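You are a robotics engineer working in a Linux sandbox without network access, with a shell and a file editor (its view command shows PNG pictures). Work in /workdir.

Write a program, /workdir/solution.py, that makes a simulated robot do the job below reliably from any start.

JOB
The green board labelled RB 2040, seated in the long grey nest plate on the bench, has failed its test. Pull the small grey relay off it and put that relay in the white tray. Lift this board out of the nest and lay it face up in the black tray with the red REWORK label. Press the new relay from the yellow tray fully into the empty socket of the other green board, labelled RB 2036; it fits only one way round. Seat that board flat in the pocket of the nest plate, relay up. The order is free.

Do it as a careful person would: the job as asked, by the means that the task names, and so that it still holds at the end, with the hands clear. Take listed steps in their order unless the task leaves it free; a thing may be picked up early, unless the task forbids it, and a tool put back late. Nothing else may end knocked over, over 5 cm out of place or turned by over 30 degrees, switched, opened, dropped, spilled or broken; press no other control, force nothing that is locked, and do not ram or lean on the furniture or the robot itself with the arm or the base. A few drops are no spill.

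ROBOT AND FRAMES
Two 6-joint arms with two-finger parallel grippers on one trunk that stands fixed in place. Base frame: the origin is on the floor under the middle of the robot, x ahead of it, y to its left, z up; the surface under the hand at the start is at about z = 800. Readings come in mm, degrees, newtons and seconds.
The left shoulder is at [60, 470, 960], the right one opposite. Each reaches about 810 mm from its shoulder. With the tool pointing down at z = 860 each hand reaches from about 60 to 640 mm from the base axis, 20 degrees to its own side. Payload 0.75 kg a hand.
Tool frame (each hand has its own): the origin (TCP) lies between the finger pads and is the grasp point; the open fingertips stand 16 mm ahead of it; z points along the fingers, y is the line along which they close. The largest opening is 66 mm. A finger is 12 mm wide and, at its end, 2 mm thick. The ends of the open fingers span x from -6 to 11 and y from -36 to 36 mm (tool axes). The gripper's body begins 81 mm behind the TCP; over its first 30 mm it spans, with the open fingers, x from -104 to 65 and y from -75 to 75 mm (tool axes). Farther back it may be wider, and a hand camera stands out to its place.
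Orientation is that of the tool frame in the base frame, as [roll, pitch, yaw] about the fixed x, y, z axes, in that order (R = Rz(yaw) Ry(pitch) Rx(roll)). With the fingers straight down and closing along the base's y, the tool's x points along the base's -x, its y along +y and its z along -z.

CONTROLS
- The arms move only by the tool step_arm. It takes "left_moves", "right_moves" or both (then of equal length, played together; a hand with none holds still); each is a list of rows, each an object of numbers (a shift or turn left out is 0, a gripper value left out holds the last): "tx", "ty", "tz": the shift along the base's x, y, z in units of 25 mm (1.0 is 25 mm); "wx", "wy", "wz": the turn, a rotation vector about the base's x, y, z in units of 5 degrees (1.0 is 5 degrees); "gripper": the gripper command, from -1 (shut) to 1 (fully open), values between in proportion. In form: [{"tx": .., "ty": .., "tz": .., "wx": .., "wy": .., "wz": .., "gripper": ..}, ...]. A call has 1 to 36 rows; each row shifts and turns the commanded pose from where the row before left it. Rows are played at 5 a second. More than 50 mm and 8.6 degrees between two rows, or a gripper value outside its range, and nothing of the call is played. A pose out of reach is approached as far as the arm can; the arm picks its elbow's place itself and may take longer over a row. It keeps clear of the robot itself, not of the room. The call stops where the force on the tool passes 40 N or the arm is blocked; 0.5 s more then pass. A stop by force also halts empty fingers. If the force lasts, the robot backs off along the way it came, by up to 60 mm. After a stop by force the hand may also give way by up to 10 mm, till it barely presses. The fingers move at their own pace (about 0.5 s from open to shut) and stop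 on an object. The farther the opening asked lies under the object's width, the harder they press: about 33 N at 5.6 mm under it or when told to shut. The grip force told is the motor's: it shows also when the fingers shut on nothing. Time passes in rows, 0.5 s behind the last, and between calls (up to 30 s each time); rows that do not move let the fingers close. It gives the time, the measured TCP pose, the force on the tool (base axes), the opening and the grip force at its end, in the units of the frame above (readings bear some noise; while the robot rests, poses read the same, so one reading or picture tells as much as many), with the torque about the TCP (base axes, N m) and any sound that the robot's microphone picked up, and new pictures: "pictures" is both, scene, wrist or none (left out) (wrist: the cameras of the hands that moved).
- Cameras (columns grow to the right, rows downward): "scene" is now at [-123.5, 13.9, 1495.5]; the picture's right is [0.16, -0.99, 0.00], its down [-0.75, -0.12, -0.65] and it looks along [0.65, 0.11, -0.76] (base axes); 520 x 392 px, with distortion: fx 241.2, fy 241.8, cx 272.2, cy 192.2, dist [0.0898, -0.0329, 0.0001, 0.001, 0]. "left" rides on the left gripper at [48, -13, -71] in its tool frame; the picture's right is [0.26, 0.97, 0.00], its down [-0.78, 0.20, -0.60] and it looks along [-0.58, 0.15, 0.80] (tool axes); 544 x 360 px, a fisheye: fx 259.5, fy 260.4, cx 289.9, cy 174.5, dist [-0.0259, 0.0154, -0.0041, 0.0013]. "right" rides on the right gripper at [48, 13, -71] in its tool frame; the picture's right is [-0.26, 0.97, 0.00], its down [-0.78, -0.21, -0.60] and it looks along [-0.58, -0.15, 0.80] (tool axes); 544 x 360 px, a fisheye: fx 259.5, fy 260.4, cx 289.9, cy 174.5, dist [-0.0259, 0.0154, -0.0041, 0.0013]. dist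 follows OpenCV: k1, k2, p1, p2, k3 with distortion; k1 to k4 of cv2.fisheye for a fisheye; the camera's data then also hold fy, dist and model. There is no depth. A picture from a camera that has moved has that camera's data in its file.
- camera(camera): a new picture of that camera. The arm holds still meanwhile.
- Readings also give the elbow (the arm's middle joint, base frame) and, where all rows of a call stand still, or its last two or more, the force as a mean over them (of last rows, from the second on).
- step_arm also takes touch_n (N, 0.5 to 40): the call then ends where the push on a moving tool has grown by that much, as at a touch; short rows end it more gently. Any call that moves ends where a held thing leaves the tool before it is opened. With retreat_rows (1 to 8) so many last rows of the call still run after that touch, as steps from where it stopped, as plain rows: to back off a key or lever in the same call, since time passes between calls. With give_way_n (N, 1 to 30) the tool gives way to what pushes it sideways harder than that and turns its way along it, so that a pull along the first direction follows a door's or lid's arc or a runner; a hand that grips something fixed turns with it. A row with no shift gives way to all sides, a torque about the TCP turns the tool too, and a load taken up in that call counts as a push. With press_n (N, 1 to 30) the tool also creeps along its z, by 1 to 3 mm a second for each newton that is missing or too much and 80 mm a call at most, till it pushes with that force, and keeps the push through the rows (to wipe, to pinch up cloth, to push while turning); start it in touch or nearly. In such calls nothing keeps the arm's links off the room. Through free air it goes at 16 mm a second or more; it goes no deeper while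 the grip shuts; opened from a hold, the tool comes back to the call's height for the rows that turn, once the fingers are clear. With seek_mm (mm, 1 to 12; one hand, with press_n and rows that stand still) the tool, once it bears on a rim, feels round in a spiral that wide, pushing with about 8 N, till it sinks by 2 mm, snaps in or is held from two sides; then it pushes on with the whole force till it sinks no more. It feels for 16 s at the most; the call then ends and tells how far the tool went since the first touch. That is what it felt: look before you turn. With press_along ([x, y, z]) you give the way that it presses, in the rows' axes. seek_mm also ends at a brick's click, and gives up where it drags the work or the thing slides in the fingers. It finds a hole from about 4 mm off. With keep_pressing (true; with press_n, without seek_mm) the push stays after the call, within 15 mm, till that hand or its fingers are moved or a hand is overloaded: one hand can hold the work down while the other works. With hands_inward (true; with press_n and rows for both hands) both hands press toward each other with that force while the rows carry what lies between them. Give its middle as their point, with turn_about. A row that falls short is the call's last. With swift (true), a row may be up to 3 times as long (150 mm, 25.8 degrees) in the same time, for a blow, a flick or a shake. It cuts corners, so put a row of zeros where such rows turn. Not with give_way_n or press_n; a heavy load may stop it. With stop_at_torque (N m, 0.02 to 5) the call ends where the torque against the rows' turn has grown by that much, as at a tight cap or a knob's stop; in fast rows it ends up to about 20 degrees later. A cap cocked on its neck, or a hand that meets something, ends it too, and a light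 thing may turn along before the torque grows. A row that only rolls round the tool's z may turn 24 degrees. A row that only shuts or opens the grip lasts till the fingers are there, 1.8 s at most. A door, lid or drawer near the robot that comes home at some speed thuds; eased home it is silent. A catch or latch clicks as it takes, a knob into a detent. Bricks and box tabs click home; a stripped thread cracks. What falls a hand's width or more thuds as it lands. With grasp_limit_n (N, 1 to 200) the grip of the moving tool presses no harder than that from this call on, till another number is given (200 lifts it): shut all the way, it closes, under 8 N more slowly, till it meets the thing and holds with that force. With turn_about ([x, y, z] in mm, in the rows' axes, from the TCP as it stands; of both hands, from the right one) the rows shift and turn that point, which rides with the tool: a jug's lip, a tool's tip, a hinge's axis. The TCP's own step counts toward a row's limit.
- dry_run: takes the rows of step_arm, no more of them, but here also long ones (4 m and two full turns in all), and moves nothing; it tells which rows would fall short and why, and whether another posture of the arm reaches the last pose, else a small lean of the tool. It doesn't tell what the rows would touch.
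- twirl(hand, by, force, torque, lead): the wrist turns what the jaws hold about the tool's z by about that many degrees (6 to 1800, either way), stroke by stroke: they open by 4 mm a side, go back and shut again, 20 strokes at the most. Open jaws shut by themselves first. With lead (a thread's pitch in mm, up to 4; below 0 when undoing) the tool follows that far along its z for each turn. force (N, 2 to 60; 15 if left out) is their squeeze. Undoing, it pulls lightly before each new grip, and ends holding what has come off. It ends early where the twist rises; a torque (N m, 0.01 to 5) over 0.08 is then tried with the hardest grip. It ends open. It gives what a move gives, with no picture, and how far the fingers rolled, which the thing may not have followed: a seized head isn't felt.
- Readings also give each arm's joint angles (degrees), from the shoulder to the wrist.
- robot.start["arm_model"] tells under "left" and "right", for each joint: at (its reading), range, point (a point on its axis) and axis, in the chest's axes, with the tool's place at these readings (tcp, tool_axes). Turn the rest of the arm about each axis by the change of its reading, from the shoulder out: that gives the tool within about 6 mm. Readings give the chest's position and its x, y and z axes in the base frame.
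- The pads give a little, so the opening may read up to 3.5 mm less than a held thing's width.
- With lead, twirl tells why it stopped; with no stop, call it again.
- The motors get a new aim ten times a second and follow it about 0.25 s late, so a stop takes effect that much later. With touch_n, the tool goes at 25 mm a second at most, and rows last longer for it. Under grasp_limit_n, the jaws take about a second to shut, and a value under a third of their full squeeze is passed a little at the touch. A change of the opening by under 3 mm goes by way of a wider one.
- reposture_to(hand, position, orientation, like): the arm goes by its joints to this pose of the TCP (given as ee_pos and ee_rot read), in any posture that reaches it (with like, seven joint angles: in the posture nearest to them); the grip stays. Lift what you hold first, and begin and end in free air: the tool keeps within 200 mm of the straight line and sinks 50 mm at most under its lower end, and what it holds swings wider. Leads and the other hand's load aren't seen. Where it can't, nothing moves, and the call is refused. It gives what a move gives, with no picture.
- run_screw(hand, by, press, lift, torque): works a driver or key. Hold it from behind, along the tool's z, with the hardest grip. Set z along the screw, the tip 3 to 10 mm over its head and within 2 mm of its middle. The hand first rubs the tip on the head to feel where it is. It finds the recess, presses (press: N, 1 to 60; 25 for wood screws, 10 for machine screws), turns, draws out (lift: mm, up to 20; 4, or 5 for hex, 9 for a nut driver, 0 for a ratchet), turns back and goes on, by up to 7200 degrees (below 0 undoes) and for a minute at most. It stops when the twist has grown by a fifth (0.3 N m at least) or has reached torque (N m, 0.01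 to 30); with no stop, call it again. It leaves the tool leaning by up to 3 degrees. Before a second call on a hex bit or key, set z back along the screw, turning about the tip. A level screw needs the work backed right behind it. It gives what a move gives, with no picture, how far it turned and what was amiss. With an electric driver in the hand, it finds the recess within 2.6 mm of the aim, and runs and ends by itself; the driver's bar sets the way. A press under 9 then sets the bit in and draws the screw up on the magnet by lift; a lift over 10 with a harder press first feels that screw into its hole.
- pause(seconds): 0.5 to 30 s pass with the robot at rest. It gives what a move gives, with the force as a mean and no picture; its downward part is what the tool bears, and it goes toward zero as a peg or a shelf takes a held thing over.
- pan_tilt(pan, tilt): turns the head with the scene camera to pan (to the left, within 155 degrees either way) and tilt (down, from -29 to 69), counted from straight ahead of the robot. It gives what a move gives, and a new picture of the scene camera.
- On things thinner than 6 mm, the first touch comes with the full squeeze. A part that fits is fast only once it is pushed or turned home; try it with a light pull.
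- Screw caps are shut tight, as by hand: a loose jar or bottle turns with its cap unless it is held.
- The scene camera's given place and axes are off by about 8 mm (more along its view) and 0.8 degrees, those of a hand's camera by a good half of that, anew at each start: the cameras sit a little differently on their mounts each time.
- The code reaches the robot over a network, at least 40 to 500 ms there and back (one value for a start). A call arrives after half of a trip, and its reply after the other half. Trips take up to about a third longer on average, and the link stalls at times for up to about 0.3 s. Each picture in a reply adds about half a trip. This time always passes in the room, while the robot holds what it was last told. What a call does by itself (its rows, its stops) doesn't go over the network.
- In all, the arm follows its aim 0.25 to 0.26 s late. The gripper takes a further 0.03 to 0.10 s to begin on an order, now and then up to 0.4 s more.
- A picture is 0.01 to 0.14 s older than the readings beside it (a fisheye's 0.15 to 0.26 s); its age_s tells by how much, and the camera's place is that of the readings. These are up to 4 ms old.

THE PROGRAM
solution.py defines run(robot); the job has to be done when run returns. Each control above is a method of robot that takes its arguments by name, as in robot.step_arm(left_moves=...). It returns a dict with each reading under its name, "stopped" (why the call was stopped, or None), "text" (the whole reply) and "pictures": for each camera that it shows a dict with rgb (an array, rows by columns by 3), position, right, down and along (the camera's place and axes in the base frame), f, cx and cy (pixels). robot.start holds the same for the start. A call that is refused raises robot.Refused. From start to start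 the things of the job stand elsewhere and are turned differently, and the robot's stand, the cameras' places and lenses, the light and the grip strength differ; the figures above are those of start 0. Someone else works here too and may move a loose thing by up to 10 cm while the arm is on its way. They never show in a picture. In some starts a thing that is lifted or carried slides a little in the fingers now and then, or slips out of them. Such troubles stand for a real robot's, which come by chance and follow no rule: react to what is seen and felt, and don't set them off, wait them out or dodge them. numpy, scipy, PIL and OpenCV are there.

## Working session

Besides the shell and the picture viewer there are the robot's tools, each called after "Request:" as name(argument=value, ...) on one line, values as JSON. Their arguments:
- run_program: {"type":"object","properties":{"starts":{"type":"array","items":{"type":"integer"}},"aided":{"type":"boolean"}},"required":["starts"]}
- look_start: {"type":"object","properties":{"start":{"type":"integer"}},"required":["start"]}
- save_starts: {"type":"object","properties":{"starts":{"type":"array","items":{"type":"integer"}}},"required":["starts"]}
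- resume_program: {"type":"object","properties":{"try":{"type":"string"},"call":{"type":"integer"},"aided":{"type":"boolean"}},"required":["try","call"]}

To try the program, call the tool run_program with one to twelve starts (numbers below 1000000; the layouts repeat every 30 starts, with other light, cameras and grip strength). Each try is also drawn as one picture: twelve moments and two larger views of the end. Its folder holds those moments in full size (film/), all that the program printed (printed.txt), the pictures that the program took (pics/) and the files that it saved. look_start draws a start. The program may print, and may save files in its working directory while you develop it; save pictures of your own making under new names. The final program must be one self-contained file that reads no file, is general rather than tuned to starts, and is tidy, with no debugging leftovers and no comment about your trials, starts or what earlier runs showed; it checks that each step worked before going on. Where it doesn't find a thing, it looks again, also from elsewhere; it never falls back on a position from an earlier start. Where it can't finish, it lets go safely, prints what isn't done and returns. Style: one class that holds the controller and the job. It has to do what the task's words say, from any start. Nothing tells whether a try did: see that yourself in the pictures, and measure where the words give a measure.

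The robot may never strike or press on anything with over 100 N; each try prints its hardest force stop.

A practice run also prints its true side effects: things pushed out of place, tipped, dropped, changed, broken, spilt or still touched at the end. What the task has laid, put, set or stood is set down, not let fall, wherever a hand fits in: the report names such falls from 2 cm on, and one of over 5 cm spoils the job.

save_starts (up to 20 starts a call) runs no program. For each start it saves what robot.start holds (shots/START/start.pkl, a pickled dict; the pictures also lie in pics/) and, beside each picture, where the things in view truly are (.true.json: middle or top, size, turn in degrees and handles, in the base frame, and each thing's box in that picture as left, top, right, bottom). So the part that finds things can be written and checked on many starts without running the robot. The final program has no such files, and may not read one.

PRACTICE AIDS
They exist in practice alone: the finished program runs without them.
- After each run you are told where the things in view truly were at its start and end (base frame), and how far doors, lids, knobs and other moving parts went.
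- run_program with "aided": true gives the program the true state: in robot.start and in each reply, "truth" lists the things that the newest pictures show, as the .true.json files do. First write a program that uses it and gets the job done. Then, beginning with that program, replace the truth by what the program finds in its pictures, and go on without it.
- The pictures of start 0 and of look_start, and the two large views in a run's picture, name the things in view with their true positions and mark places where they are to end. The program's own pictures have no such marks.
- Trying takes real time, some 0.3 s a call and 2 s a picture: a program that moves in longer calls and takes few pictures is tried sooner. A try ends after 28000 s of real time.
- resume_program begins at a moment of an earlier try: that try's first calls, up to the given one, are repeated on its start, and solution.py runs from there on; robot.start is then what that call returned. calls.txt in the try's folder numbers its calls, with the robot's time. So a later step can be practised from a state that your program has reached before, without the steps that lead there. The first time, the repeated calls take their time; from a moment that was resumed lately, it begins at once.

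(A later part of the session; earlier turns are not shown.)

```bash
cd /workdir && cat src/o_plan.py src/e_grips.py src/a_geom.py
```

```text
    # ------------------------------------------------------------ planning

    def holder_of(self, name):
        return next((hand for hand, load in self.held.items() if load['name'] == name), None)

    def nearest_hand(self, place):
        return min(HANDS, key=lambda hand: (not self.calibrated(hand), norm(self.chain[hand]['shoulder'] - place[:3, 3])))

    def in_tray(self, colour, place, points=((0, 0, 0),)):
        return bool(np.all(abs(apply(inv(self.place[colour]) @ place, points)[:, :2]) < TRAYS[colour][:2]))

    def in_nest(self, place):
        return apart(place, self.place['nest']) < 50

    def floor_at(self, place):
        """The height of what a thing at this place rests on."""
        if self.in_nest(place):
            return NESTED - BOARD_THICK
        if np.all(abs((inv(self.place['nest']) @ place)[:3, 3] - PLATE_MIDDLE)[:2] < PLATE_HALF):
            return BENCH + PLATE_THICK
        return BENCH + TRAY_FLOOR * any(self.in_tray(colour, place) for colour in TRAYS)

    def resting(self, name, place):
        """The pose of a thing that lies flat at or under this place."""
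        return flat(*place[:2, 3], self.floor_at(place) + (BOARD_THICK if name in BOARDS else RELAY_HIGH), yaw_of(place))

    def obstacles(self, *without):
        """Points on the things that stand on the bench."""
        shapes = {colour: np.concatenate([frame_points(np.add(size[:2], doubt), np.arange(size[2], 0, -12)) for doubt in (-6, 4)])
                  for colour, size in TRAYS.items()}
        shapes.update({'nest': NEST_PARTS, OLD_BOARD: BOARD_PARTS, NEW_BOARD: BOARD_PARTS})
        points = [apply(self.place[name], shape) for name, shape in shapes.items() if name in self.place and name not in without]
        return cKDTree(np.concatenate([np.zeros((1, 3))] + points))

    def room(self, hand, tools, obstacles):
        """The free distance around the hand at these poses: to things, bench, deck and the machine behind the nest."""
        balls = hand_balls(hand)
        places = ball_places(tools, balls)
        free = np.minimum(obstacles.query(places, distance_upper_bound=70)[0], places[..., 2] - BENCH + 30 * (balls[:, 2] > -40))
        free = np.minimum(free, norm(np.maximum(places[..., ::2] - (DECK_FRONT, DECK_TOP), 0), axis=-1))
        if 'nest' in self.place:
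            free = np.minimum(free, self.place['nest'][0, 3] + 160 - places[..., 0])
        return (free - balls[:, 3]).min(-1)

    def elbow_room(self, hand, tools):
        """The free distance to the other hand as it stands."""
        return hands_apart(**{hand: tools, OTHER[hand]: self.tool(OTHER[hand])})

    def strain(self, hand, tools, obstacles):
        """How awkward each of these poses is; infinite where it is out of reach or too tight."""
        angles = inverse(self.chain[hand], tools)
        spare = np.minimum(spare_angle(angles), spare_angle(inverse(self.chain[hand], shift(z=45) @ tools)))
        room = np.zeros(spare.shape)
        room[spare > 4] = self.room(hand, tools[spare > 4], obstacles)
        lean = np.degrees(np.arccos(np.clip(-tools[..., 2, 2], -1, 1)))
        slant = np.degrees(np.arccos(np.clip(tools[..., 2, :3] @ (0.456, 0, -0.89), -1, 1)))
        cost = (excess(lean, 30) + excess(slant - 50, 15) + excess(60 - angles[..., 2], 12)
                + excess(20 - spare, 10) + excess(18 - room, 6))
        for tool in self.shunned:
            cost += 4 * (turn_between(tools, tool) < 30) * (norm(tools[..., :3, 3] - tool[:3, 3], axis=-1) < 60)
        return np.where(room > 4, cost, np.inf)

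    def grips(self, name):
        """The ways to grip a thing, in its own frame, and the half size of what the fingers close on."""
        if name not in BOARDS:
            return RELAY_GRIPS, RELAY_HALF
        return (SEATED @ RELAY_GRIPS, RELAY_HALF) if name in self.plugged else (SOCKET_GRIPS, SOCKET_HALF)

    def goals(self, name):
        """The poses in which a thing may end."""
        if name == OLD_RELAY:
            spots = [self.place['white'] @ flat(x, y, TRAY_FLOOR + RELAY_HIGH, yaw)
                     for x, y in ((0, 0), (20, 0), (-20, 0), (0, 15), (0, -15)) for yaw in range(0, 360, 15)]
        elif name == OLD_BOARD:
            spots = [self.place['black'] @ flat(x, 0, TRAY_FLOOR + BOARD_THICK, yaw)
                     for x, yaw in grid((0, 25, -25, 50, -50), (0, 180))]
        else:
            spots = [self.place[NEW_BOARD] @ SEATED if name == NEW_RELAY else self.place['nest']]
        return np.array(spots)

    def free_spots(self, name):
        """Bare places between the arms where a thing can lie for a while."""
        area = BOARD_AREA * (1 if name in BOARDS else 0.5)
        xs = np.arange(BENCH_X[0] + 100, self.place['nest'][0, 3] + 30, 20)
        spots = np.array([self.resting(name, shift(x, y)) for x, y in grid(xs, np.arange(-220, 221, 20))])
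        spots = np.concatenate([spots @ spin(z=yaw) for yaw in range(0, 360, 30)])
        spots = spots[at_places(self.bare, ball_places(spots, 1.15 * area)).mean(1) > 0.98]
        points = ball_places(spots, area)
        room = self.obstacles(name).query(points, distance_upper_bound=30)[0].min(1)
        edges = [apply(self.place[board], BOARD_AREA) for board in BOARDS if board != name]
        edges = cKDTree(np.concatenate(edges + [apply(self.place['nest'], PLATE_EDGE)])[:, :2])
        return spots[(room > 16) & (edges.query(points[..., :2], distance_upper_bound=30)[0].min(1) > 13)]

    def carry_way(self, hand, name, in_hand, start, goal):
        """The lowest safe way of a held thing: the tool's poses above both ends, or None."""
        obstacles, board = self.obstacles(name), name in BOARDS
        line = cKDTree(np.linspace(start[:2, 3], goal[:2, 3], 50))
        passed = line.query(obstacles.data[:, :2])[0] < (80 if board else 40)
        level = obstacles.data[passed, 2].max(initial=BENCH) + (18 if board else RELAY_HIGH + 12)
        level = max(level, goal[2, 3] + 15)
        for extra in (0, 12, 25, 40):
            ends = [shift(z=level + extra - end[2, 3]) @ end @ inv(in_hand) for end in (start, goal)]
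            path = straight_path(self.chain[hand], *ends)
            if path is not None:
                tools = np.array([forward(self.chain[hand], angles)[0] for angles in path[::4]])
                if self.room(hand, tools, obstacles).min() > 10:
                    return ends
        return None

    def carry_costs(self, hand, name, grips, starts, goals):
        """For each start, goal and grip, how awkward it is to take a thing from the one to the other."""
        obstacles = self.obstacles(name)
        first, last = (self.strain(hand, ends[:, None] @ grips, obstacles) for ends in (starts, goals))
        if len(grips) == 1:
            first[:] = 0
        elif name not in BOARDS:
            first += 2 * abs(grips[:, 0, 1])                # a relay lies truer when it is gripped across
        return first[:, None] + last + excess(turn_between(starts[:, None], goals), 150)[..., None]

    def least_costs(self, name, grips, starts, goals):
        """For each start and goal, the cost of the carry with the best hand and grip."""
        return np.min([self.carry_costs(hand, name, grips, starts, goals) for hand in HANDS], axis=(0, 3))

    def plan_carry(self, name, goals):
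        """Hand, grip and target that bring a thing to one of the goals, or else to a spot from which it can go on."""
        grips, holder, spots = self.grips(name)[0], self.holder_of(name), self.free_spots(name)
        start = self.load_pose(holder) if holder else self.place[name]
        onward = self.least_costs(name, grips, spots, goals).min(1)
        direct = np.inf if name == NEW_RELAY and tilt_of(start) > 20 else 0
        targets, extra = np.r_[goals, spots], np.r_[np.full(len(goals), direct), onward + 6]
        options = []
        for hand, choice in [(holder, inv(self.held[holder]['pose'])[None])] if holder else product(HANDS, [grips]):
            cost = self.carry_costs(hand, name, choice, start[None], targets)[0] + extra[:, None]
            options += [(cost[i, g], hand, choice[g], i) for i, g in np.argwhere(np.isfinite(cost))]
        for _, hand, grip, i in sorted(options, key=lambda option: option[0])[:300]:
            if self.carry_way(hand, name, inv(grip), start, targets[i]):
                return hand, grip, targets[i], i < len(goals)
        raise Trouble(f'no hand can take {name} to its place')

    def way_in(self, hand, goal, other):
        """The offset from which a hand can come straight to the goal, and how far it then stays from the other hand."""
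        offsets = np.array([apply(spin(z=angle), (100, 0, 75)) for angle in range(0, 360, 15)])
        tools = np.array([[shift(*share * offset) @ goal for share in (0.25, 0.5, 0.75, 1)] for offset in offsets])
        room = hands_apart(**{hand: tools, OTHER[hand]: other})
        room *= spare_angle(inverse(self.chain[hand], tools)) > 1
        room *= self.room(hand, tools, self.obstacles(OLD_BOARD)) > 6
        best = np.argmax((room.mean(1) + room.min(1)) * (room.min(1) > 0))
        return offsets[best], room[best].min()

    def pull_spots(self):
        """The places where the old board could lie for the pull, and the cost of the detour over each."""
        board, in_tray = self.place[OLD_BOARD], self.goals(OLD_BOARD)
        spots = np.concatenate([[board], in_tray, self.free_spots(OLD_BOARD)])
        there = self.least_costs(OLD_BOARD, SEATED @ RELAY_GRIPS, board[None], spots)[0]
        there = 4 + np.minimum(there, 15) / 2
        there[0] = np.inf if tilt_of(board) > 4 else 12 * self.in_nest(board)      # it rocks on the sprung probes
        onward = np.minimum(6 + self.least_costs(OLD_BOARD, SOCKET_GRIPS, spots, in_tray).min(1) / 2, 50)
        return spots, there + np.where([self.in_tray('black', spot) for spot in spots], 0, onward)

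    def plan_pull(self):
        """Where the old board is to lie for the pull, the hand that pulls, its grip, and the other hand's hold."""
        (spots, detour), grips, obstacles = self.pull_spots(), SEATED @ RELAY_GRIPS, self.obstacles(OLD_BOARD)
        least, plan = np.inf, None
        for puller, holder in OTHER.items():
            pairs = pair_costs(puller, holder)
            pull = self.carry_costs(puller, OLD_BOARD, RELAY_GRIPS, spots @ SEATED, self.goals(OLD_RELAY)[:24])
            pull = pull.min(1) + detour[:, None]
            for spot, costs in sorted(zip(spots, pull), key=lambda option: option[1].min()):
                if costs.min() >= least:
                    break
                cost = costs[:, None] + pairs + self.strain(holder, spot @ HOLDS, obstacles)
                for g, h in zip(*np.unravel_index(np.argsort(cost, axis=None)[:20], cost.shape)):
                    if cost[g, h] < least and self.way_in(holder, spot @ HOLDS[h], spot @ grips[g])[1] > 14:
                        least, plan = cost[g, h], (spot, puller, grips[g], HOLDS[h])
        if not plan:
            raise Trouble('both hands cannot get at the old board together')
        return plan

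# ---------------------------------------------------------------- grips, holds and obstacles

def block_grips(middle, leans):
    """Poses of the tool that grip an upright block across or along, with the fingers' lowest corner at middle's height."""
    return np.array([hand_at(np.add(middle, (0, 0, TIP_HALF * abs(np.sin(np.radians(lean))))), yaw, lean)
                     for yaw, lean in grid((0, 90, 180, 270), leans)])


def frame_points(half, heights):
    """Points along the four walls of a box."""
    xs, ys = (np.linspace(-h, h, int(h / 4) + 2) for h in half)
    return np.r_[grid(xs, ys[[0, -1]], heights), grid(xs[[0, -1]], ys, heights)]


SOCKET_HALF = np.array([16.25, 8.2])
RELAY_GRIPS = block_grips((0, 0, -6.7), np.arange(-48, 49, 8))
SOCKET_GRIPS = block_grips((18.15, 4, 0.8), np.arange(-16, 17, 8))
HOLDS = np.array([hand_at((x, y, 0), yaw, lean)          # shut fingers that hold a board down beside its parts
                  for x, y in ((-12, -16), (-12, 22), (2, -19), (20, -20), (20, 26), (41, -16), (41, 22))
                  for yaw, lean in grid(np.arange(0, 360, 20), (-46, -34, -20, 25, 42))])
BOARD_PARTS = np.r_[grid((-43,), (-14, -7, 0, 7, 14), (9,)), grid((-28,), (-4, 8), (9,)), grid((6, 18, 30), (4,), (13,))]
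BOARD_AREA = grid(np.linspace(-50, 50, 11), np.linspace(-35, 35, 8), [0])
NESTED = BENCH + 11.6                                    # height of the upper face of a board in the nest
NEST_PARTS = np.r_[frame_points((56, 41), (-4, 3)), grid((160, 170), (65, 75), (0, 12)), grid((-200, -190), (-70, -60), (0, 12))]
PLATE_HALF, PLATE_MIDDLE, PLATE_THICK = (212, 100), np.array([-30, 0, 0]), 3.0
PLATE_EDGE = frame_points(PLATE_HALF, [-9]) + PLATE_MIDDLE


def excess(amount, scale):
    return (np.maximum(amount, 0) / scale) ** 2


def leverage(holds):
    """The pull on the relay that each hold bears, for a push of one, before the board tips over an edge."""
    points, relay = ball_places(holds, TIP[None])[:, 0, :2], SEATED[:2, 3]
    return np.minimum((BOARD_HALF + points) / (BOARD_HALF + relay), (BOARD_HALF - points) / (BOARD_HALF - relay)).min(1)


def pair_costs(puller, holder):
    """For each grip on a seated relay and each hold on its board, how badly the two go together."""
    lifted = [shift(z=z) @ SEATED @ RELAY_GRIPS[:, None] for z in (0, 18, 36)]
    between_hands = np.min([hands_apart(**{puller: grips, holder: HOLDS}) for grips in lifted], axis=0)
    balls = hand_balls(holder)
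    to_parts = (cKDTree(BOARD_PARTS).query(ball_places(HOLDS, balls))[0] - balls[:, 3]).min(1)
    cost = excess(30 - between_hands, 8) + excess(14 - to_parts, 4) + excess(0.6 - leverage(HOLDS), 0.25)
    return np.where((between_hands > 10) & (to_parts > 6), cost, np.inf)


def apart(a, b):
    """The level distance between two poses."""
    return norm(a[:2, 3] - b[:2, 3])


def leans(angle):
    """Turns that tip a thing by this angle to each of its sides."""
    return [spin(angle * x, angle * y) for x, y in ((0, -1), (0, 1), (1, 0), (-1, 0))]


def levelled(m):
    return flat(*m[:3, 3], yaw_of(m))


def turn_between(a, b):
    """The angle between poses, or arrays of poses."""
    return np.degrees(np.arccos(np.clip(((a[..., :3, :3] * b[..., :3, :3]).sum((-1, -2)) - 1) / 2, -1, 1)))


import re
from itertools import product

import cv2
import numpy as np
from scipy import ndimage
from scipy.spatial import cKDTree
from scipy.spatial.transform import Rotation

# ---------------------------------------------------------------- rigid poses (mm, degrees)

inv, norm = np.linalg.inv, np.linalg.norm


def pose(turn=None, place=(0, 0, 0)):
    out = np.eye(4)
    out[:3, 3] = place
    if turn is not None:
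        out[:3, :3] = turn
    return out


def shift(x=0.0, y=0.0, z=0.0):
    return pose(place=(x, y, z))


def spin(x=0.0, y=0.0, z=0.0):
    return pose(cv2.Rodrigues(np.radians([x, y, z]).astype(float))[0])


def from_vector(v):
    return shift(*v[:3]) @ spin(*v[3:])


def to_vector(m):
    return np.r_[m[:3, 3], Rotation.from_matrix(m[:3, :3]).as_rotvec(degrees=True)]


def between(a, b):
    """Shift and rotation vector, in the base's axes, that lead from pose a to pose b."""
    return to_vector(pose(b[:3, :3] @ a[:3, :3].T, b[:3, 3] - a[:3, 3]))


def moved(a, step):
    return pose(spin(*step[3:])[:3, :3] @ a[:3, :3], a[:3, 3] + step[:3])


def apply(m, points):
    return np.asarray(points, float) @ m[:3, :3].T + m[:3, 3]


def yaw_of(m):
    return np.degrees(np.arctan2(m[1, 0], m[0, 0]))


def tilt_of(m):
    return np.degrees(np.arccos(np.clip(m[2, 2], -1, 1)))


def flat(x, y, z, yaw):
    return shift(x, y, z) @ spin(z=yaw)


def wrap(angle, period=360.0):
    return (angle + period / 2) % period - period / 2


def grid(*axes):
    return np.stack(np.meshgrid(*axes, indexing='ij'), -1).reshape(-1, len(axes))


def solve(residuals, size, scale=None, prior=None, rounds=4):
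    """Gauss-Newton from zero; residuals beyond scale count less, the prior's count in full."""
    x = np.zeros(size)

    def both(v):
        return np.r_[residuals(v), prior(v)] if prior else residuals(v)

    for _ in range(rounds):
        r = both(x)
        weight = np.ones(len(r))
        if scale:
            count = len(r) - (len(prior(x)) if prior else 0)
            weight[:count] = 1 / np.sqrt(scale ** 2 + r[:count] ** 2)
        slopes = np.stack([(both(x + 1e-3 * e) - r) / 1e-3 for e in np.eye(size)], 1) * weight[:, None]
        x -= np.linalg.solve(slopes.T @ slopes + 1e-6 * np.eye(size), slopes.T @ (r * weight))
    return x


# ---------------------------------------------------------------- cameras

def project(pic, points):
    """Pixels of points given in the camera's frame."""
    x, y, z = np.moveaxis(points, -1, 0)
    k = pic.get('dist', np.zeros(5))
    if pic.get('model') == 'fisheye':
        r = np.hypot(x, y) + 1e-9
        t = np.arctan2(r, z)
        s = t * np.polyval([k[3], k[2], k[1], k[0], 1], t * t) / r
        a, b = x * s, y * s
    else:
        x, y = x / np.maximum(z, 1.0), y / np.maximum(z, 1.0)
        r2 = np.minimum(x * x + y * y, 2.8)
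        s = np.polyval([k[4], k[1], k[0], 1], r2)
        a, b = x * s + k[3] * r2, y * s + k[2] * r2
    return np.stack([pic['f'] * a + pic['cx'], pic.get('fy', pic['f']) * b + pic['cy']], -1)


def rays(pic, pixels):
    """Unit directions, in the frame of a hand's camera, of these pixels."""
    a = (pixels[..., 0] - pic['cx']) / pic['f']
    b = (pixels[..., 1] - pic['cy']) / pic['fy']
    k = pic['dist']
    t = d = np.hypot(a, b) + 1e-9
    for _ in range(6):
        t = d / np.polyval([k[3], k[2], k[1], k[0], 1], t * t)
    return np.stack([np.sin(t) * a / d, np.sin(t) * b / d, np.cos(t)], -1)


def on_plane(pic, camera, pixels, z):
    """x and y where the pixels' rays meet the level plane at height z."""
    d = rays(pic, pixels) @ camera[:3, :3].T
    return camera[:2, 3] + d[..., :2] * ((z - camera[2, 3]) / np.minimum(d[..., 2:], -1e-3))


def sample(image, pixels, mode=cv2.INTER_LINEAR):
    """Image values at an array of pixels of any shape; zero outside the picture."""
    count = pixels.size // 2
    padded = np.zeros((-(-max(count, 1) // 1024) * 1024, 2), np.float32)
    padded[:count] = np.clip(pixels.reshape(-1, 2), -9, 9999)
    values = cv2.remap(image, padded.reshape(-1, 1024, 2), None, mode)
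    return values.reshape((-1,) + image.shape[2:])[:count].reshape(pixels.shape[:-1] + image.shape[2:])


def grey_of(pic):
    return pic['rgb'].astype(np.float32).mean(2)


def blur(image, sigma):
    return cv2.GaussianBlur(image, (0, 0), sigma)


def edge_pixels(pic, seen, edges):
    """Pixels and outward picture normals of edge points (rows of point, tangent, outward)."""
    point, along, out = edges[:, 0], edges[:, 1], edges[:, 2]
    at = project(pic, apply(seen, point))
    tangent = project(pic, apply(seen, point + 0.1 * along)) - at
    normal = tangent[:, ::-1] * [1, -1] / (norm(tangent, axis=1)[:, None] + 1e-12)
    outward = project(pic, apply(seen, point + 0.1 * out)) - at
    return at, normal * np.sign((outward * normal).sum(1))[:, None]


def find_steps(image, at, normal, reach, signed=True):
    """The strongest rise (or, unsigned, change) of the image along each normal: pixel and slope."""
    s = np.arange(-reach - 3, reach + 3.01, 0.125)
    line = at[:, None] + s[None, :, None] * normal[:, None]
    slope = 8 * ndimage.gaussian_filter1d(sample(image, line), 6, axis=1, order=1)[:, 24:-24]
    if not signed:
        slope = norm(slope.reshape(slope.shape[:2] + (-1,)), axis=2)
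    best = slope.argmax(1)
    inner = (best > 0) & (best < slope.shape[1] - 1)
    return line[np.arange(len(at)), best + 24], slope.max(1) * inner


def segment(start, along, steps, outward):
    return [(np.add(start, np.multiply(t, along)), along, outward) for t in steps]


def given_pose(pic):
    axes = np.c_[pic['right'], pic['down'], pic['along']]
    return pose(Rotation.from_matrix(axes).as_matrix(), pic['position'])


def mean_pose(poses):
    poses = np.array(poses)
    return pose(Rotation.from_matrix(poses[:, :3, :3]).mean().as_matrix(), poses[:, :3, 3].mean(0))
```

```bash
cd /workdir && cat src/b_fingers.py src/c_board.py src/c_nest.py src/c_relay.py
```

```text
# ---------------------------------------------------------------- the fingers, as the hand's camera sees them

TIP = np.array([3.4, 0.0, 16.0])      # middle between the fingers' end edges, tool frame
TIP_HALF = 4.87                       # half the length of an end edge
TIP_THICK = 1.95
FRONT_FLARE, BACK_FLARE, OUTER_FLARE, INNER_FLARE = 0.2, 0.364, 0.438, 0.101


def finger_edges(gap):
    """The outline of both wide open fingers."""
    y, rows = gap / 2, []
    rows += segment(TIP + [0, y, 0], (1, 0, 0), np.linspace(-3, 3, 8), (0, 0, 1))
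    rows += segment(TIP + [-TIP_HALF, y, 0], (-BACK_FLARE, INNER_FLARE, -1), np.linspace(2, 44, 20), (-1, 0, 0))
    rows += segment(TIP + [TIP_HALF, y + TIP_THICK, 0], (FRONT_FLARE, OUTER_FLARE, -1),
                    np.linspace(2, 26, 14), (0, 1, 0))
    rows = np.array(rows, float)
    return np.concatenate([rows, rows * [1, -1, 1]])


def fit_mount(views, given):
    """The camera's pose in the tool frame from (picture, gap) pairs, and the share of outline that agrees."""
    pic, gap = views[0]
    edges = finger_edges(gap)
    _, normal = edge_pixels(pic, inv(given), edges)
    offsets = grid(np.arange(-14, 14.1), np.arange(-11, 11.1), np.arange(-22, 22.1))
    at = project(pic, apply(inv(given), edges[None, :, 0] - offsets[:, None]))
    grey = blur(grey_of(pic), 1.5)
    contrast = np.tanh((sample(grey, at + 3 * normal) - sample(grey, at - 3 * normal)) / 60)
    mount = shift(*offsets[contrast.mean(1).argmax()]) @ given
    for reach in (6, 3, 2):
        found = []
        for pic, gap in views:
            edges = finger_edges(gap)
            at, normal = edge_pixels(pic, inv(mount), edges)
            step, slope = find_steps(grey_of(pic), at, normal, reach)
            found.append((pic, edges[slope > 8, 0], step[slope > 8], normal[slope > 8]))

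        def misses(v):
            seen = inv(mount @ from_vector(v))
            return np.concatenate([((project(p, apply(seen, e)) - s) * n).sum(1) for p, e, s, n in found])

        def prior(v):
            return to_vector(inv(given) @ mount @ from_vector(v)) / [4, 4, 8, 0.25, 0.25, 0.25]

        mount = mount @ from_vector(solve(misses, 6, reach / 8, prior))
    return mount, (abs(misses(np.zeros(6))) < 0.6).sum() / (len(edges) * len(views))


def open_view(pic, mount, gap):
    """1 where the picture shows the room, 0 on the fingers and at the picture's border."""
    height, width = pic['rgb'].shape[:2]
    mask = np.zeros((height, width), np.uint8)
    cv2.circle(mask, (int(pic['cx']), int(pic['cy'])), int(1.06 * pic['f']), 1, -1)
    for side in (1, -1):
        rings = []
        for t in np.arange(0, 73, 8.0):
            xs = (TIP_HALF + FRONT_FLARE * t, -TIP_HALF - BACK_FLARE * t)
            ys = (gap / 2 + INNER_FLARE * t, gap / 2 + TIP_THICK + OUTER_FLARE * t)
            rings.append(project(pic, apply(inv(mount), [TIP + [x, side * y, -t] for x in xs for y in ys])))
        for near, far in zip(rings, rings[1:]):
            cv2.fillConvexPoly(mask, cv2.convexHull(np.round(np.r_[near, far]).astype(np.int32)), 0)
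    mask[[0, -1]] = mask[:, [0, -1]] = 0
    return cv2.erode(mask, cv2.getStructuringElement(cv2.MORPH_ELLIPSE, (5, 5))).astype(np.float32)


# ---------------------------------------------------------------- the boards
# Board frame: origin in the middle of the upper face, x toward the socket's end, y toward the label.

BOARD_HALF = np.array([50.0, 35.0])
BOARD_THICK = 1.6
VIAS = np.pad([
    (27.26, 30.39), (39.83, 30.88), (35.89, 27.11), (38.22, 26.56), (42.91, 26.89), (23.77, 22.95),
    (-31.77, 20.38), (-6.02, 18.82), (9.10, 17.47), (-8.43, 14.69), (42.41, 3.57), (40.42, 1.93), (37.88, 1.42),
    (44.07, -4.96), (39.28, -7.29), (38.85, -13.77), (42.61, -15.67), (44.16, -27.22), (34.04, -5.53),
    (6.51, -7.06), (1.42, -6.90), (-0.34, -3.92), (-3.75, -3.60), (-3.16, -11.34), (-5.06, -14.09),
    (-5.12, -16.25), (1.62, -15.53), (-0.76, -24.49), (-33.06, -29.88), (-37.15, -22.69), (-32.35, -13.73),
    (-27.18, -11.39), (-26.63, 0.32), (-20.65, -15.38), (25.28, -18.38), (-27.10, 19.09), (-21.43, 13.19),
    (-31.87, -10.08), (43.85, -18.89)], ((0, 0), (0, 1)))


def round_peaks(r, where):
    """Pixels of the round peaks of the image r."""
    j, i = np.nonzero((r == cv2.dilate(r, np.ones((3, 3)))) & where)
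    dx, dy = (r[j, i + 1] - r[j, i - 1]) / 2, (r[j + 1, i] - r[j - 1, i]) / 2
    xx, yy = r[j, i + 1] + r[j, i - 1] - 2 * r[j, i], r[j + 1, i] + r[j - 1, i] - 2 * r[j, i]
    xy = (r[j + 1, i + 1] + r[j - 1, i - 1] - r[j + 1, i - 1] - r[j - 1, i + 1]) / 4
    det = np.maximum(xx * yy - xy * xy, 1e-12)
    dots = np.c_[i - (yy * dx - xy * dy) / det, j - (xx * dy - xy * dx) / det]
    return dots[det > 0.15 * (xx + yy) ** 2]


def via_dots(pic):
    """Pixels of the small bright spots that lie on green."""
    rgb = pic['rgb'].astype(np.float32)
    light = np.log(rgb[..., 0] + 0.5 * rgb[..., 1] + 20)
    r = blur(light, 1.0) - blur(light, 2.0)
    green = (greenness(blur(rgb, 1.5)) > 0.07).astype(np.uint8)
    green = cv2.dilate(cv2.morphologyEx(green, cv2.MORPH_CLOSE, np.ones((31, 31))), np.ones((9, 9)))
    return round_peaks(r, (r > 0.012) & (green > 0) & (pic['open'] > 0))


def greenness(rgb):
    return (rgb[..., 1] - np.maximum(rgb[..., 0], 0.92 * rgb[..., 2])) / (rgb[..., 1] + 25)


def fit_marks(pic, marks, dots, seen, tolerance):
    """Refines the pose, in the camera's frame, of a pattern of marks that show as dots; gives it and how many agree."""
    tree, start = cKDTree(dots), seen
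    for reach in np.array([2.5, 2.5, 2, 1, 0.4]) + tolerance:
        distance, nearest = tree.query(project(pic, apply(seen, marks)))
        near, spots = marks[distance < reach], dots[nearest[distance < reach]]
        if len(near) < 6:
            return start, 0
        seen = seen @ from_vector(solve(
            lambda v: (project(pic, apply(seen @ from_vector(v), near)) - spots).ravel(), 6, reach / 5,
            lambda v: to_vector(inv(start) @ seen @ from_vector(v)) / [10, 10, 10, 3, 3, 5], 3))
    distance, nearest = tree.query(project(pic, apply(seen, marks)))
    return seen, len(set(nearest[distance < tolerance]))


def search_marks(pic, marks, dots, guess, radius, swing, tolerance=0.5, enough=22):
    """Looks for a flat pattern of marks within radius and swing of a guessed pose in the camera's frame."""
    spots = on_plane(pic, inv(guess), dots, marks[0, 2])
    spots = spots[norm(spots, axis=1) < radius + 62]
    best = guess, 0
    if len(spots) < 8:
        return best
    cell, guesses = 1.25, [(np.inf, 0, 0, 0, 0)]
    cells = int(2 * radius / cell) + 1
    eye = inv(guess)[:3, 3] - (0, 0, marks[0, 2])
    for yaw, scale in grid(np.arange(-swing, swing + 0.1, 2.5), np.arange(0.88, 1.13, 0.04)):
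        votes = (spots[:, None] - scale * apply(spin(z=yaw), marks)[None, :, :2]).reshape(-1, 2)
        votes = ((votes[abs(votes).max(1) < radius] + radius) / cell).astype(int)
        tally = np.bincount(votes[:, 0] * cells + votes[:, 1], minlength=cells * cells).reshape(cells, cells)
        tally = tally[1:, 1:] + tally[:-1, 1:] + tally[1:, :-1] + tally[:-1, :-1]
        place = (np.array(np.unravel_index(tally.argmax(), tally.shape)) + 1) * cell - radius
        guesses.append((tally.max(), *(eye + (np.r_[place, 0] - eye) / scale), yaw))
    for _, x, y, z, yaw in sorted(guesses, reverse=True)[:25]:
        seen, count = fit_marks(pic, marks, dots, guess @ flat(x, y, z, yaw), tolerance)
        if count > best[1]:
            best = seen, count
        if count >= enough:
            break
    return best


def search_board(pic, guess, radius, swing):
    return search_marks(pic, VIAS, via_dots(pic), guess, radius, swing)


# ---------------------------------------------------------------- the nest's pocket
# Nest frame: that of a board seated in the middle of the pocket.

PROBES = grid(8 * np.arange(-4, 5), (-18, -6, 12, 20), [-7.5])
GUIDE_TOP = 1.2
GUIDE = np.array([(57.35, 24.5), (57.35, 42.3), (39.7, 42.3), (39.7, 36.6), (51.6, 36.6), (51.6, 24.5)])    # a corner guide


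def probe_dots(pic):
    """Pixels of the small dark spots."""
    light = np.log(pic['rgb'][..., 2].astype(np.float32) + 40)
    r = blur(light, 3.6) - blur(light, 1.8)
    return round_peaks(r, (r > 0.06) & (pic['open'] > 0))


def guide_edges():
    """The outlines of the tops of the four corner guides."""
    rows = []
    for a, b in zip(GUIDE, np.roll(GUIDE, -1, 0)):
        x, y = (b - a) / norm(b - a)
        rows += segment((*a, GUIDE_TOP), (x, y, 0), np.arange(1.25, norm(b - a) - 1, 1.25), (y, -x, 0))
    return np.concatenate([np.array(rows) * mirror for mirror in grid((1, -1), (1, -1), [1])])


def beside_board(pic):
    """The part of a picture that neither the fingers nor a board that was found in it hide."""
    mask = pic['open'].copy()
    if 'board' in pic:
        outline = project(pic, apply(pic['board'], frame_points(BOARD_HALF + 0.3, (0, -BOARD_THICK))))
        terminals = project(pic, apply(pic['board'], grid((-48, -38), (-18, 18), (0, 10))))
        for points in (outline, terminals):
            cv2.fillConvexPoly(mask, cv2.convexHull(np.round(points).astype(np.int32)), 0)
    return cv2.erode(mask, np.ones((3, 3)))


def fit_guides(pic, guess, radius, rise):
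    """The pocket's pose in the camera's frame, from the white guides at its corners; None if they do not show."""
    edges, shown, grey = guide_edges(), beside_board(pic), grey_of(pic)
    _, normal = edge_pixels(pic, guess, edges)
    across = np.arange(-radius, radius + 0.1, 0.75)
    trials = np.array([flat(*trial) for trial in grid(across, across, np.linspace(-rise, rise, 2 * int(rise / 1.5) + 1), (-1, 0, 1))])
    at = project(pic, ball_places(guess @ trials, edges[:, 0]))
    contrast = np.tanh((sample(grey, at - 2.5 * normal) - sample(grey, at + 2.5 * normal)) / 25)
    seen = guess @ trials[(contrast * sample(shown, at + 2 * normal) * sample(shown, at - 2 * normal)).sum(1).argmax()]
    for reach in (3, 1.5):
        at, normal = edge_pixels(pic, seen, edges)
        step, slope = find_steps(grey, at, -normal, reach)
        used = (slope > 4) & (sample(shown, step) > 0.99)

        def misses(v):
            return ((project(pic, apply(seen @ from_vector(v), edges[used, 0])) - step[used]) * normal[used]).sum(1)

        seen = seen @ from_vector(solve(
            misses, 6, reach / 3, lambda v: to_vector(inv(guess) @ seen @ from_vector(v)) / [radius, radius, rise / 4, 0.1, 0.1, 1]))
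    agreeing = abs(edges[used][abs(misses(np.zeros(6))) < 1, 2, :2]).sum(0)
    return seen if agreeing.min() >= 5 and agreeing.sum() > max(20, 0.6 * sample(shown, at).sum()) else None


def in_pocket(board):
    """Whether a board with this pose in the nest's frame lies between the guides with all its corners."""
    corners = apply(board, grid((-50, 50), (-35, 35), [0]))
    return np.all(abs(corners[:, :2]) < (52.2, 37.2)) and corners[:, 2].mean() + corners[:, 2].max() < 2.4


# ---------------------------------------------------------------- the relays
# Relay frame: origin in the middle of the top, x along the print. The notch for the socket's key is at -x.

RELAY_HALF = np.array([14.0, 6.0])
RELAY_HIGH = 12.0
SEATED = shift(18, 4, 13.88)          # a relay that is fully home, in its board's frame
PRINT = (                             # the strokes of "24 V 8 A"
    ((-11.35, 1.15), (-10.85, 1.6), (-10.05, 1.75), (-9.3, 1.5), (-9.2, 0.85), (-9.6, 0.2), (-11.35, -1.4), (-9, -1.45)),
    ((-6.35, -1.55), (-6.35, 1.75), (-6.7, 1.7), (-8.3, -0.65), (-5.5, -0.65)),
    ((-3.4, 1.8), (-2.15, -1.5), (-1.85, -1.5), (-0.55, 1.8)),
    ((4.45, 0.2), (3.6, 0.55), (3.5, 1.3), (4.45, 1.7), (5.4, 1.3), (5.3, 0.55), (4.45, 0.2), (3.45, -0.3),
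     (3.45, -1.05), (4.45, -1.5), (5.5, -1.05), (5.5, -0.3), (4.45, 0.2)),
    ((7.85, -1.55), (9.1, 1.75), (9.5, 1.75), (10.85, -1.55)), ((8.3, -0.5), (10.3, -0.5)))


def print_canvas(sigma):
    """A picture of the print, 20 pixels to the millimetre, under a blur of sigma millimetres."""
    canvas = np.zeros((320, 640), np.float32)
    strokes = [np.round(20 * np.add(stroke, (16, 8))).astype(np.int32) for stroke in PRINT]
    cv2.polylines(canvas, strokes, False, 1.0, 15)
    return blur(canvas, 20 * sigma)


def print_at(canvas, points):
    return sample(canvas, 20 * (points[..., :2] + (16, 8)))


def fit_relay(pic, seen, spread):
    """Refines a relay's pose in the camera's frame on its print; gives the pose and the correlation.

    spread tells how far each shift and turn, in the relay's own axes, may be off."""
    points = grid(np.arange(-12.6, 12.3, 0.35), np.arange(-3.4, 3.7, 0.35), [0])
    shown = sample(pic['open'], project(pic, apply(seen, points))) > 0.99
    if shown.mean() < 0.6:
        return seen, 0.0
    points, start = points[shown], seen
    x, y = points[:, 0], points[:, 1]
    shading = np.linalg.qr(np.c_[x ** 0, x, x * x, x ** 3, y, x * y])[0]

    def contrast(values):
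        values = values - shading @ (shading.T @ values)
        return values / (values.std() + 1e-6)

    for sigma in (1.5, 0.6):
        grey = blur(grey_of(pic), sigma).astype(float)
        wanted = contrast(print_at(print_canvas(np.hypot(sigma, 0.9) * norm(seen[:3, 3]) / pic['f']), points))

        def misses(v):
            pixels = project(pic, apply(seen @ from_vector(v), points))
            return contrast(ndimage.map_coordinates(grey, pixels.T[::-1], order=1, mode='nearest')) - wanted

        seen = seen @ from_vector(solve(misses, 6, 0.7, lambda v: to_vector(inv(start) @ seen @ from_vector(v)) / spread, 6))
    return seen, 1 - (misses(np.zeros(6)) ** 2).mean() / 2


def search_relays(pic, guess, radius, turns, count):
    """Relays within radius of a guessed pose in the camera's frame, and turned from it in one of these ways.

    Gives pose and correlation of the count likeliest."""
    cell, eye = 0.5, inv(guess)[:3, 3]
    across = np.arange(-radius - 16, radius + 16.1, cell)
    view = sample(grey_of(pic), project(pic, apply(guess, grid(across, across, [0])))).reshape(len(across), -1)
    view = blur(view, 0.8) - blur(view, 3.0)
    patch = grid(np.arange(-16, 16.1, cell), np.arange(-16, 16.1, cell), [0]).reshape(65, 65, 3)
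    canvas, guesses = print_canvas(0.9 * norm(eye) / pic['f']), []
    for turn, scale in product(turns, (0.96, 1.0, 1.04)):
        origin, points = apply(inv(turn), eye), apply(inv(turn), patch / scale)
        if origin[2] < 0.3 * norm(eye):
            continue
        points = origin + (points - origin) * origin[2] / np.maximum(origin[2] - points[..., 2:], 1)
        window = (abs(points[..., :2]) < (12.7, 3.8)).all(-1).astype(np.float32)
        pattern = print_at(canvas, points)
        pattern = (blur(pattern, 0.8) - blur(pattern, 3.0)) * window
        energy = cv2.matchTemplate(view * view + 0.5, window, cv2.TM_CCORR)
        match = cv2.matchTemplate(view, pattern / norm(pattern), cv2.TM_CCORR) / np.sqrt(np.maximum(energy, 1))
        for i, j in np.argwhere((match == cv2.dilate(match, np.ones((31, 31)))) & (match > 0.4)):
            place = np.array([i * cell - radius, j * cell - radius, 0])
            guesses.append((match[i, j], guess @ shift(*eye + (place - eye) / scale) @ turn))
    guesses.sort(key=lambda found: -found[0])
    return [fit_relay(pic, seen, [3, 3, 2, 0.05, 0.05, 5]) for _, seen in guesses[:count]]


def fit_lean(pic, seen, match, axes):
    """Lets a fitted relay lean about its x and y by these shares, if that matches its print clearly better."""
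    leaning, better = fit_relay(pic, seen, [3, 3, 3, *0.05 + 18 * np.abs(axes), 5])
    return (leaning, better - 0.003) if better - 0.003 > match else (seen, match)


def body_light(pic, seen):
    """How bright the picture is, on a log scale, where a relay at this pose would have its dark body."""
    points = grid(np.linspace(-12, 12, 7), (-4.5, 0, 4.5), (-1.5, -6, -10.5))
    return np.log(sample(grey_of(pic), project(pic, apply(seen, points))) + 30).mean()


def relay_height(pic):
    """How far the relay on the board in this picture stands above its seat, and how well its print shows."""
    seen, match = fit_relay(pic, pic['board'] @ SEATED, [0.3, 0.3, 3, 0.05, 0.05, 2])
    return (inv(pic['board'] @ SEATED) @ seen)[2, 3], match
```

```bash
cd /workdir && cat src/c_scene.py src/d_arm.py src/z_run.py dev/ed.py dev/sum.sh; cat dev/logwrap.py
```

```text
# ---------------------------------------------------------------- the bench, as the head's camera sees it

BENCH = 800.0
BENCH_CELL = 2.5
BENCH_X, BENCH_Y = np.arange(120, 760, BENCH_CELL), np.arange(-680, 700, BENCH_CELL)
FARTHEST = 680.0                      # no hand reaches farther ahead
TRAY_FLOOR = 4.0
TRAYS = dict(white=(70, 60, 35), black=(130, 70, 22), yellow=(70, 60, 18))     # half length, half width, height
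OUTLINES = dict(white=(68, 58, 35), black=(127, 70, 14), yellow=(68, 60, 12), green=(47, 32, 4))
UNSEEN = 0.3                          # what a hidden stretch of an outline counts for


def top_view(pic, image, height):
    points = apply(inv(pic['pose']), grid(BENCH_X, BENCH_Y, [BENCH + height]))
    return sample(image, project(pic, points).reshape(len(BENCH_X), len(BENCH_Y), 2))


def at_places(view, points):
    """A top view's values at these points of the base frame."""
    return sample(view, (points[..., 1::-1] - [BENCH_Y[0], BENCH_X[0]]) / BENCH_CELL)


def colour_maps(pic):
    """For each colour, a picture that is high on it; a step of 1 is a clear edge."""
    rgb = pic['rgb'].astype(np.float32)
    bench = top_view(pic, rgb, 0).reshape(-1, 3)
    bench = np.median(bench[bench.sum(1) > np.median(bench.sum(1))], axis=0)
    tint = np.log(rgb / bench + 0.1)
    red, green, blue = np.moveaxis(tint, -1, 0)
    return dict(white=np.maximum(tint.min(2) + red - 0.15, -0.8) / 0.06, black=-np.minimum(green, -0.15) / 0.25,
                yellow=np.maximum(np.minimum(red, green) - blue, 0.15) / 0.2,
                green=np.clip(green - np.maximum(red, blue - 0.05), 0.02, 0.3) / 0.06,
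                bare=((blur(green, 0.8) > -0.35) & (np.ptp(tint, axis=2) < 0.2)).astype(np.float32) * pic['open'])


def outline_scores(pic, colour):
    """How well the outline of the thing of this colour shows around each place of the bench, and at which yaw."""
    *half, height = OUTLINES[colour]
    half = np.round(np.divide(half, BENCH_CELL)).astype(int)
    top = top_view(pic, np.where(pic['open'] > 0, pic['colours'][colour], np.nan).astype(np.float32), height)
    size, middle = int(norm(top.shape)), np.array(top.shape[::-1]) / 2
    yaws, scores = np.arange(0, 180, 3.0), []
    for yaw in yaws:
        turn = cv2.getRotationMatrix2D(tuple(middle), -yaw, 1)
        turn[:, 2] += size / 2 - middle
        view, sides = cv2.warpAffine(top, turn, (size, size)), []
        for axis, way in grid((0, 1), (1, -1)):
            rise = view - np.roll(view, -4 * way, axis)
            if colour == 'white':
                rise = np.minimum(rise, np.maximum(view - np.roll(view, 3 * way, axis), np.minimum(view, 0.5)))
            rise = cv2.dilate(cv2.patchNaNs(np.clip(rise, 0, 1), UNSEEN), np.ones(np.roll((3, 1), axis)))
            sides.append(np.roll(cv2.blur(rise, tuple(np.roll((2 * half[1 - axis] - 3, 3), axis).tolist())), -way * half[axis], axis))
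        score = sum(sides) / 6 + np.minimum.reduce(sides) / 3
        scores.append(cv2.warpAffine(score, turn, top.shape[::-1], flags=cv2.WARP_INVERSE_MAP | cv2.INTER_LINEAR))
    scores = ndimage.gaussian_filter(np.array(scores), (0.6, 1, 1), mode='wrap')
    return scores.max(0), yaws[scores.argmax(0)]


def best_outlines(scores, yaws):
    """The places where the scores peak: (pose, score), best first."""
    peaks = np.argwhere((scores == cv2.dilate(scores, np.ones((45, 45)))) & (scores > UNSEEN + 0.05))
    found = [(flat(BENCH_X[i], BENCH_Y[j], BENCH, yaws[i, j]), scores[i, j]) for i, j in peaks if BENCH_X[i] < FARTHEST]
    return sorted(found, key=lambda f: -f[1])


# ---------------------------------------------------------------- the arms' kinematics
# Joints: waist, shoulder (from upright), elbow (from straight), forearm roll, wrist bend, tool roll.

DOWN = np.diag([-1.0, 1.0, -1.0, 1.0])                   # fingers down, camera on the robot's side
JOINT_LOW = np.array([-150, -40, 26, -125, 12, -166])    # the part of the joints' ranges that is used
JOINT_HIGH = np.array([150, 77, 150, 125, 120, 166])
DECK_FRONT, DECK_TOP = 184, 834                          # the robot's own deck


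def arm_chain(model, chest):
    shoulder, elbow, wrist = np.array(model['point'], float)[[1, 3, 5]]
    return dict(shoulder=shoulder + chest, upper=norm(elbow - shoulder), fore=norm(wrist - elbow),
                hand=norm(model['tcp'] - wrist))


def forward(chain, angles):
    """The tool's pose, and the fingertips' shift for one degree of each joint."""
    frame, points, axes = shift(*chain['shoulder']), [], []
    for axis, angle, length in zip((2, 1, 1, 2, 1, 2), angles, (0, chain['upper'], chain['fore'], 0, chain['hand'], 0)):
        points.append(frame[:3, 3])
        axes.append(frame[:3, axis])
        frame = frame @ spin(*angle * np.eye(3)[axis]) @ shift(z=length)
    return frame, np.radians(np.cross(axes, apply(frame, TIP) - np.array(points))).T


def inverse(chain, tools):
    """Joint angles, elbow up, for one pose of the tool or an array of them."""
    x, y, z = np.moveaxis(tools[..., :3, 3] - chain['hand'] * tools[..., :3, 2] - chain['shoulder'], -1, 0)
    a, b = chain['upper'], chain['fore']
    waist = np.arctan2(y, x)
    elbow = np.arccos(np.clip((x * x + y * y + z * z - a * a - b * b) / (2 * a * b), -1, 1))
    shoulder = np.arctan2(np.hypot(x, y), z) - np.arctan2(b * np.sin(elbow), a + b * np.cos(elbow))
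    cw, sw, cp, sp = np.cos(waist), np.sin(waist), np.cos(shoulder + elbow), np.sin(shoulder + elbow)
    forearm = np.stack([cw * cp, sw * cp, -sp, -sw, cw, 0 * cw, cw * sp, sw * sp, cp], -1)
    r = forearm.reshape(waist.shape + (3, 3)) @ tools[..., :3, :3]
    return np.degrees(np.stack([waist, shoulder, elbow, np.arctan2(r[..., 1, 2], r[..., 0, 2]),
                                np.arccos(np.clip(r[..., 2, 2], -1, 1)), np.arctan2(r[..., 2, 1], -r[..., 2, 0])], -1))


def spare_angle(angles):
    """How far the tightest joint is from the end of its range."""
    return np.minimum(angles - JOINT_LOW, JOINT_HIGH - angles).min(-1)


def straight_path(chain, start, goal):
    """Finely spaced joint angles that take the fingertips straight from start to goal; None if there are none.

    A turn about the upright keeps what the hand holds level. It may go either way round, and early or late."""
    ends = inverse(chain, np.array([start, goal]))
    change = goal[:3, :3] @ start[:3, :3].T
    swing = np.degrees(np.arctan2(change[1, 0] - change[0, 1], change[0, 0] + change[1, 1]))
    lean = between(start, spin(z=-swing) @ goal)[3:]
    t = np.linspace(0, 1, 81)[:, None]
    tools = np.tile(np.eye(4), (len(t), 1, 1))
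    for yaw in (swing, swing - np.copysign(360, swing)):
        for share in (t, np.clip(4 * t, 0, 1), np.clip(4 * t - 3, 0, 1), np.clip(4 * t - 1.5, 0, 1)):
            turns = (Rotation.from_rotvec(share * [0, 0, yaw], degrees=True)
                     * Rotation.from_rotvec(share * lean, degrees=True))
            tools[:, :3, :3] = turns.as_matrix() @ start[:3, :3]
            tools[:, :3, 3] = (1 - t) * apply(start, TIP) + t * apply(goal, TIP) - tools[:, :3, :3] @ TIP
            path = inverse(chain, tools)
            if (spare_angle(path).min() > min(0, spare_angle(ends[0])) - 1 and path[:, 2].min() > 12
                    and abs(np.diff(path, axis=0)).max() < 60):
                return path
    return None


def paced(chain, path, step):
    """The path in rows that start and end gently and go at most step millimetres each."""
    ends = [apply(forward(chain, angles)[0], TIP) for angles in path[[0, -1]]]
    turns = abs(np.diff(path, axis=0))
    effort = np.maximum(norm(turns, axis=1) / min(8.0, step / 2), norm(ends[1] - ends[0]) / len(turns) / step)
    effort = np.r_[0, np.cumsum(effort + 1e-9)]
    t = np.linspace(0, 1, max(2, int(np.ceil(1.5 * effort[-1]))) + 1)
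    return np.array([np.interp(t * t * (3 - 2 * t) * effort[-1], effort, joint) for joint in path.T]).T


def hand_at(point, yaw=0.0, pitch=0.0, roll=0.0):
    """The tool's pose with its fingertips at point; the camera looks toward yaw, pitch leans the hand away from it."""
    return shift(*point) @ spin(z=yaw) @ spin(x=roll) @ spin(y=pitch) @ DOWN @ shift(*-TIP)


def hand_balls(hand):
    """Spheres (x, y, z, radius; tool frame) that cover a hand, from the middle of its fingers to its wrist."""
    side = -1 if hand == 'left' else 1
    pairs = [(1, 14, -12, 12), (0, 19, -30, 17), (-1, 24, -52, 24), (-3, 20, -90, 22), (-3, 58, -90, 21),
             (-88, 10, -113, 21), (-60, 10, -122, 18)]
    singles = [(2, 0, 2, 4), (51, 13 * side, -81, 15), (-12, 0, -118, 32), (0, 0, -160, 45), (0, 0, -195, 40)]
    return np.r_[pairs, np.multiply(pairs, (1, -1, 1, 1)), singles]


def ball_places(tools, balls):
    return balls[:, :3] @ np.swapaxes(tools[..., :3, :3], -1, -2) + tools[..., None, :3, 3]


def hands_apart(left, right):
    """The free distance between the hands at these poses, or arrays of poses, with a margin around their bodies."""
    a, b = hand_balls('left'), hand_balls('right')
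    distance = norm(ball_places(left, a)[..., :, None, :] - ball_places(right, b)[..., None, :, :], axis=-1)
    radii = a[:, 3] + 8 * (a[:, 2] < -60)
    return (distance - radii[:, None] - radii).min((-1, -2))




def run(robot):
    RelayJob(robot).work()
import re
class F:
    def __init__(s,n):
        import glob
        s.p=glob.glob(f'/workdir/src/*_{n}.py')[0];s.s=open(s.p).read()
    def __enter__(s): return s
    def __exit__(s,t,*a):
        if t is None: open(s.p,'w').write(s.s)
    def rep(s,a,b):
        assert s.s.count(a)==1,(s.s.count(a),a)
        s.s=s.s.replace(a,b)
    def fn(s,name,new):
        m=re.search(r'^( *)def %s\('%name,s.s,re.M);assert m,name
        e=re.compile(r'\n\n+(?= {0,%d}\S)|\n*\Z'%len(m[1])).search(s.s,m.end())
        s.s=s.s[:m.start()]+new.strip('\n')+s.s[e.start():] if new.strip() else s.s[:m.start()]+s.s[e.end():]
#!/bin/sh
# short summary of a run batch
for d in /workdir/runs/$1_start*; do echo "== $(basename $d) calls $(tail -1 $d/dbg.txt | cut -d' ' -f1) off $(grep -c relay_offset $d/dbg.txt) seat $(grep -c seat_offset $d/dbg.txt) last $(grep seat_offset $d/dbg.txt | tail -1 | cut -d'>' -f2)"; grep -E "TROUBLE|STOP|NOTE|Error|DROP" $d/dbg.txt | grep -vE "heard (snap|pop)$" | cut -c1-${2:-170} | head -${3:-8}; done


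import pickle, traceback, time as _time
np.set_printoptions(precision=1,suppress=True,linewidth=200)
SHORT={'relay board':'OB','empty-socket board':'NB','weighing tray':'white','rework tray':'black','relay tray':'yellow'}
def P(M):
    if isinstance(M,np.ndarray) and M.shape==(4,4):
        if M[2,2]<-0.3:
            d=M@shift(*TIP)@inv(DOWN);y,p,r=Rotation.from_matrix(d[:3,:3]).as_euler('ZYX',degrees=True);return 'H(%.1f,%.1f,%.1f y%.0f p%.0f r%.0f)'%(*d[:3,3],y,p,r)
        return '(%.1f,%.1f,%.1f y%.1f t%.1f)'%(*M[:3,3],yaw_of(M),tilt_of(M))
    if isinstance(M,np.ndarray): return str(M) if M.size<=6 else '..'
    if isinstance(M,(tuple,list)): return ' '.join(P(m) for m in M)
    if isinstance(M,dict) or M is None: return ''
    if isinstance(M,float): return '%.2f'%M
    return str(M).replace('board RB 2040','OB').replace('board RB 2036','NB')
class Logged:
    def __init__(s,robot):
        s.r=robot;s.start=robot.start;s.Refused=robot.Refused;s.log=[dict(robot.start,fn='start')];s.truth={};s.job=None;s.out=open('dbg.txt','w');s.take(robot.start)
    def take(s,o):
        rel=sorted((*t['centre'],t['yaw'],t['tilt']) for t in o.get('truth') or [] if t['name']=='plug-in relay')
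        for t in o.get('truth') or []:
            n=SHORT.get(t['name'])
            if n:
                v=(*t.get('centre',t.get('top'))[:2+(n in('OB','NB'))],t['yaw'],t.get('tilt',0))
                if n not in s.truth or abs(np.subtract(v,s.truth[n])).max()>1.5: s.say('   TRUE',n,' '.join('%g'%x for x in v));s.truth[n]=v
        known=s.truth.setdefault('relays',[])
        for v in rel:
            if not any(abs(np.subtract(v,k)).max()<1.5 for k in known): known.append(v);s.say('   TRUE relay',' '.join('%g'%x for x in v))
    def say(s,*a):
        print(len(s.log)-1,*a,file=s.out);s.out.flush()
    def __getattr__(s,name):
        f=getattr(s.r,name)
        def g(**kw):
            o=f(**kw)
            d=dict(o,fn=name,kw=kw,stack=[f.name for f in traceback.extract_stack()[-14:-1] if f.name!='traced'])
            if s.job is not None: d['state']=pickle.dumps({k:v for k,v in s.job.__dict__.items() if k not in('robot','now','bare') and not callable(v)})
            s.log.append(d);s.take(o)
            if o.get('stopped'): s.say('STOP',o['stopped'],d['stack'][-5:])
            for k in o:
                if 'hear' in k or 'reach' in k or 'note' in k: s.say('NOTE',k,o[k])
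            return o
        return g
    def save(s): pickle.dump(s.log,open('log.pkl','wb'));s.out.close()
def trace(j,r,name,after=lambda *a:''):
    f=getattr(j,name,None)
    if f is None: return
    def traced(*a,**k):
        try: o=f(*a,**k)
        except Trouble as e:
            if not hasattr(e,'told'): e.told=1;r.say('TROUBLE',name,e)
            raise
        r.say(name,P(a),'->',P(o),P(after(*a)));return o
    setattr(j,name,traced)
def traces(j,r):
    for n in 'survey plan_pull plan_carry look_over locate set_aside relay_offset let_go remove_old_relay rework_old_board fit_new_relay seat_new_board find_mount seat_offset'.split(): trace(j,r,n)
    for n in('move','travel'): trace(j,r,n,lambda h,G,*a:(between(G@shift(*TIP),j.tool(h)@shift(*TIP)),'F',np.array(j.now[h+'_wrist_force']).round().astype(int)))
    trace(j,r,'see',lambda h,n,*a:j.place[n])
    trace(j,r,'see_load',lambda h:(j.load_pose(h),inv(j.held[h]['pose']),j.gap(h)))
    trace(j,r,'pick',lambda h,*a:j.gap(h));trace(j,r,'nudge',lambda h,*a:j.tool(h))
def run(robot):
    r=Logged(robot);j=RelayJob(r);r.job=j;traces(j,r)
    try: j.work()
    except Exception: r.say(traceback.format_exc());raise
    finally: r.save()
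```

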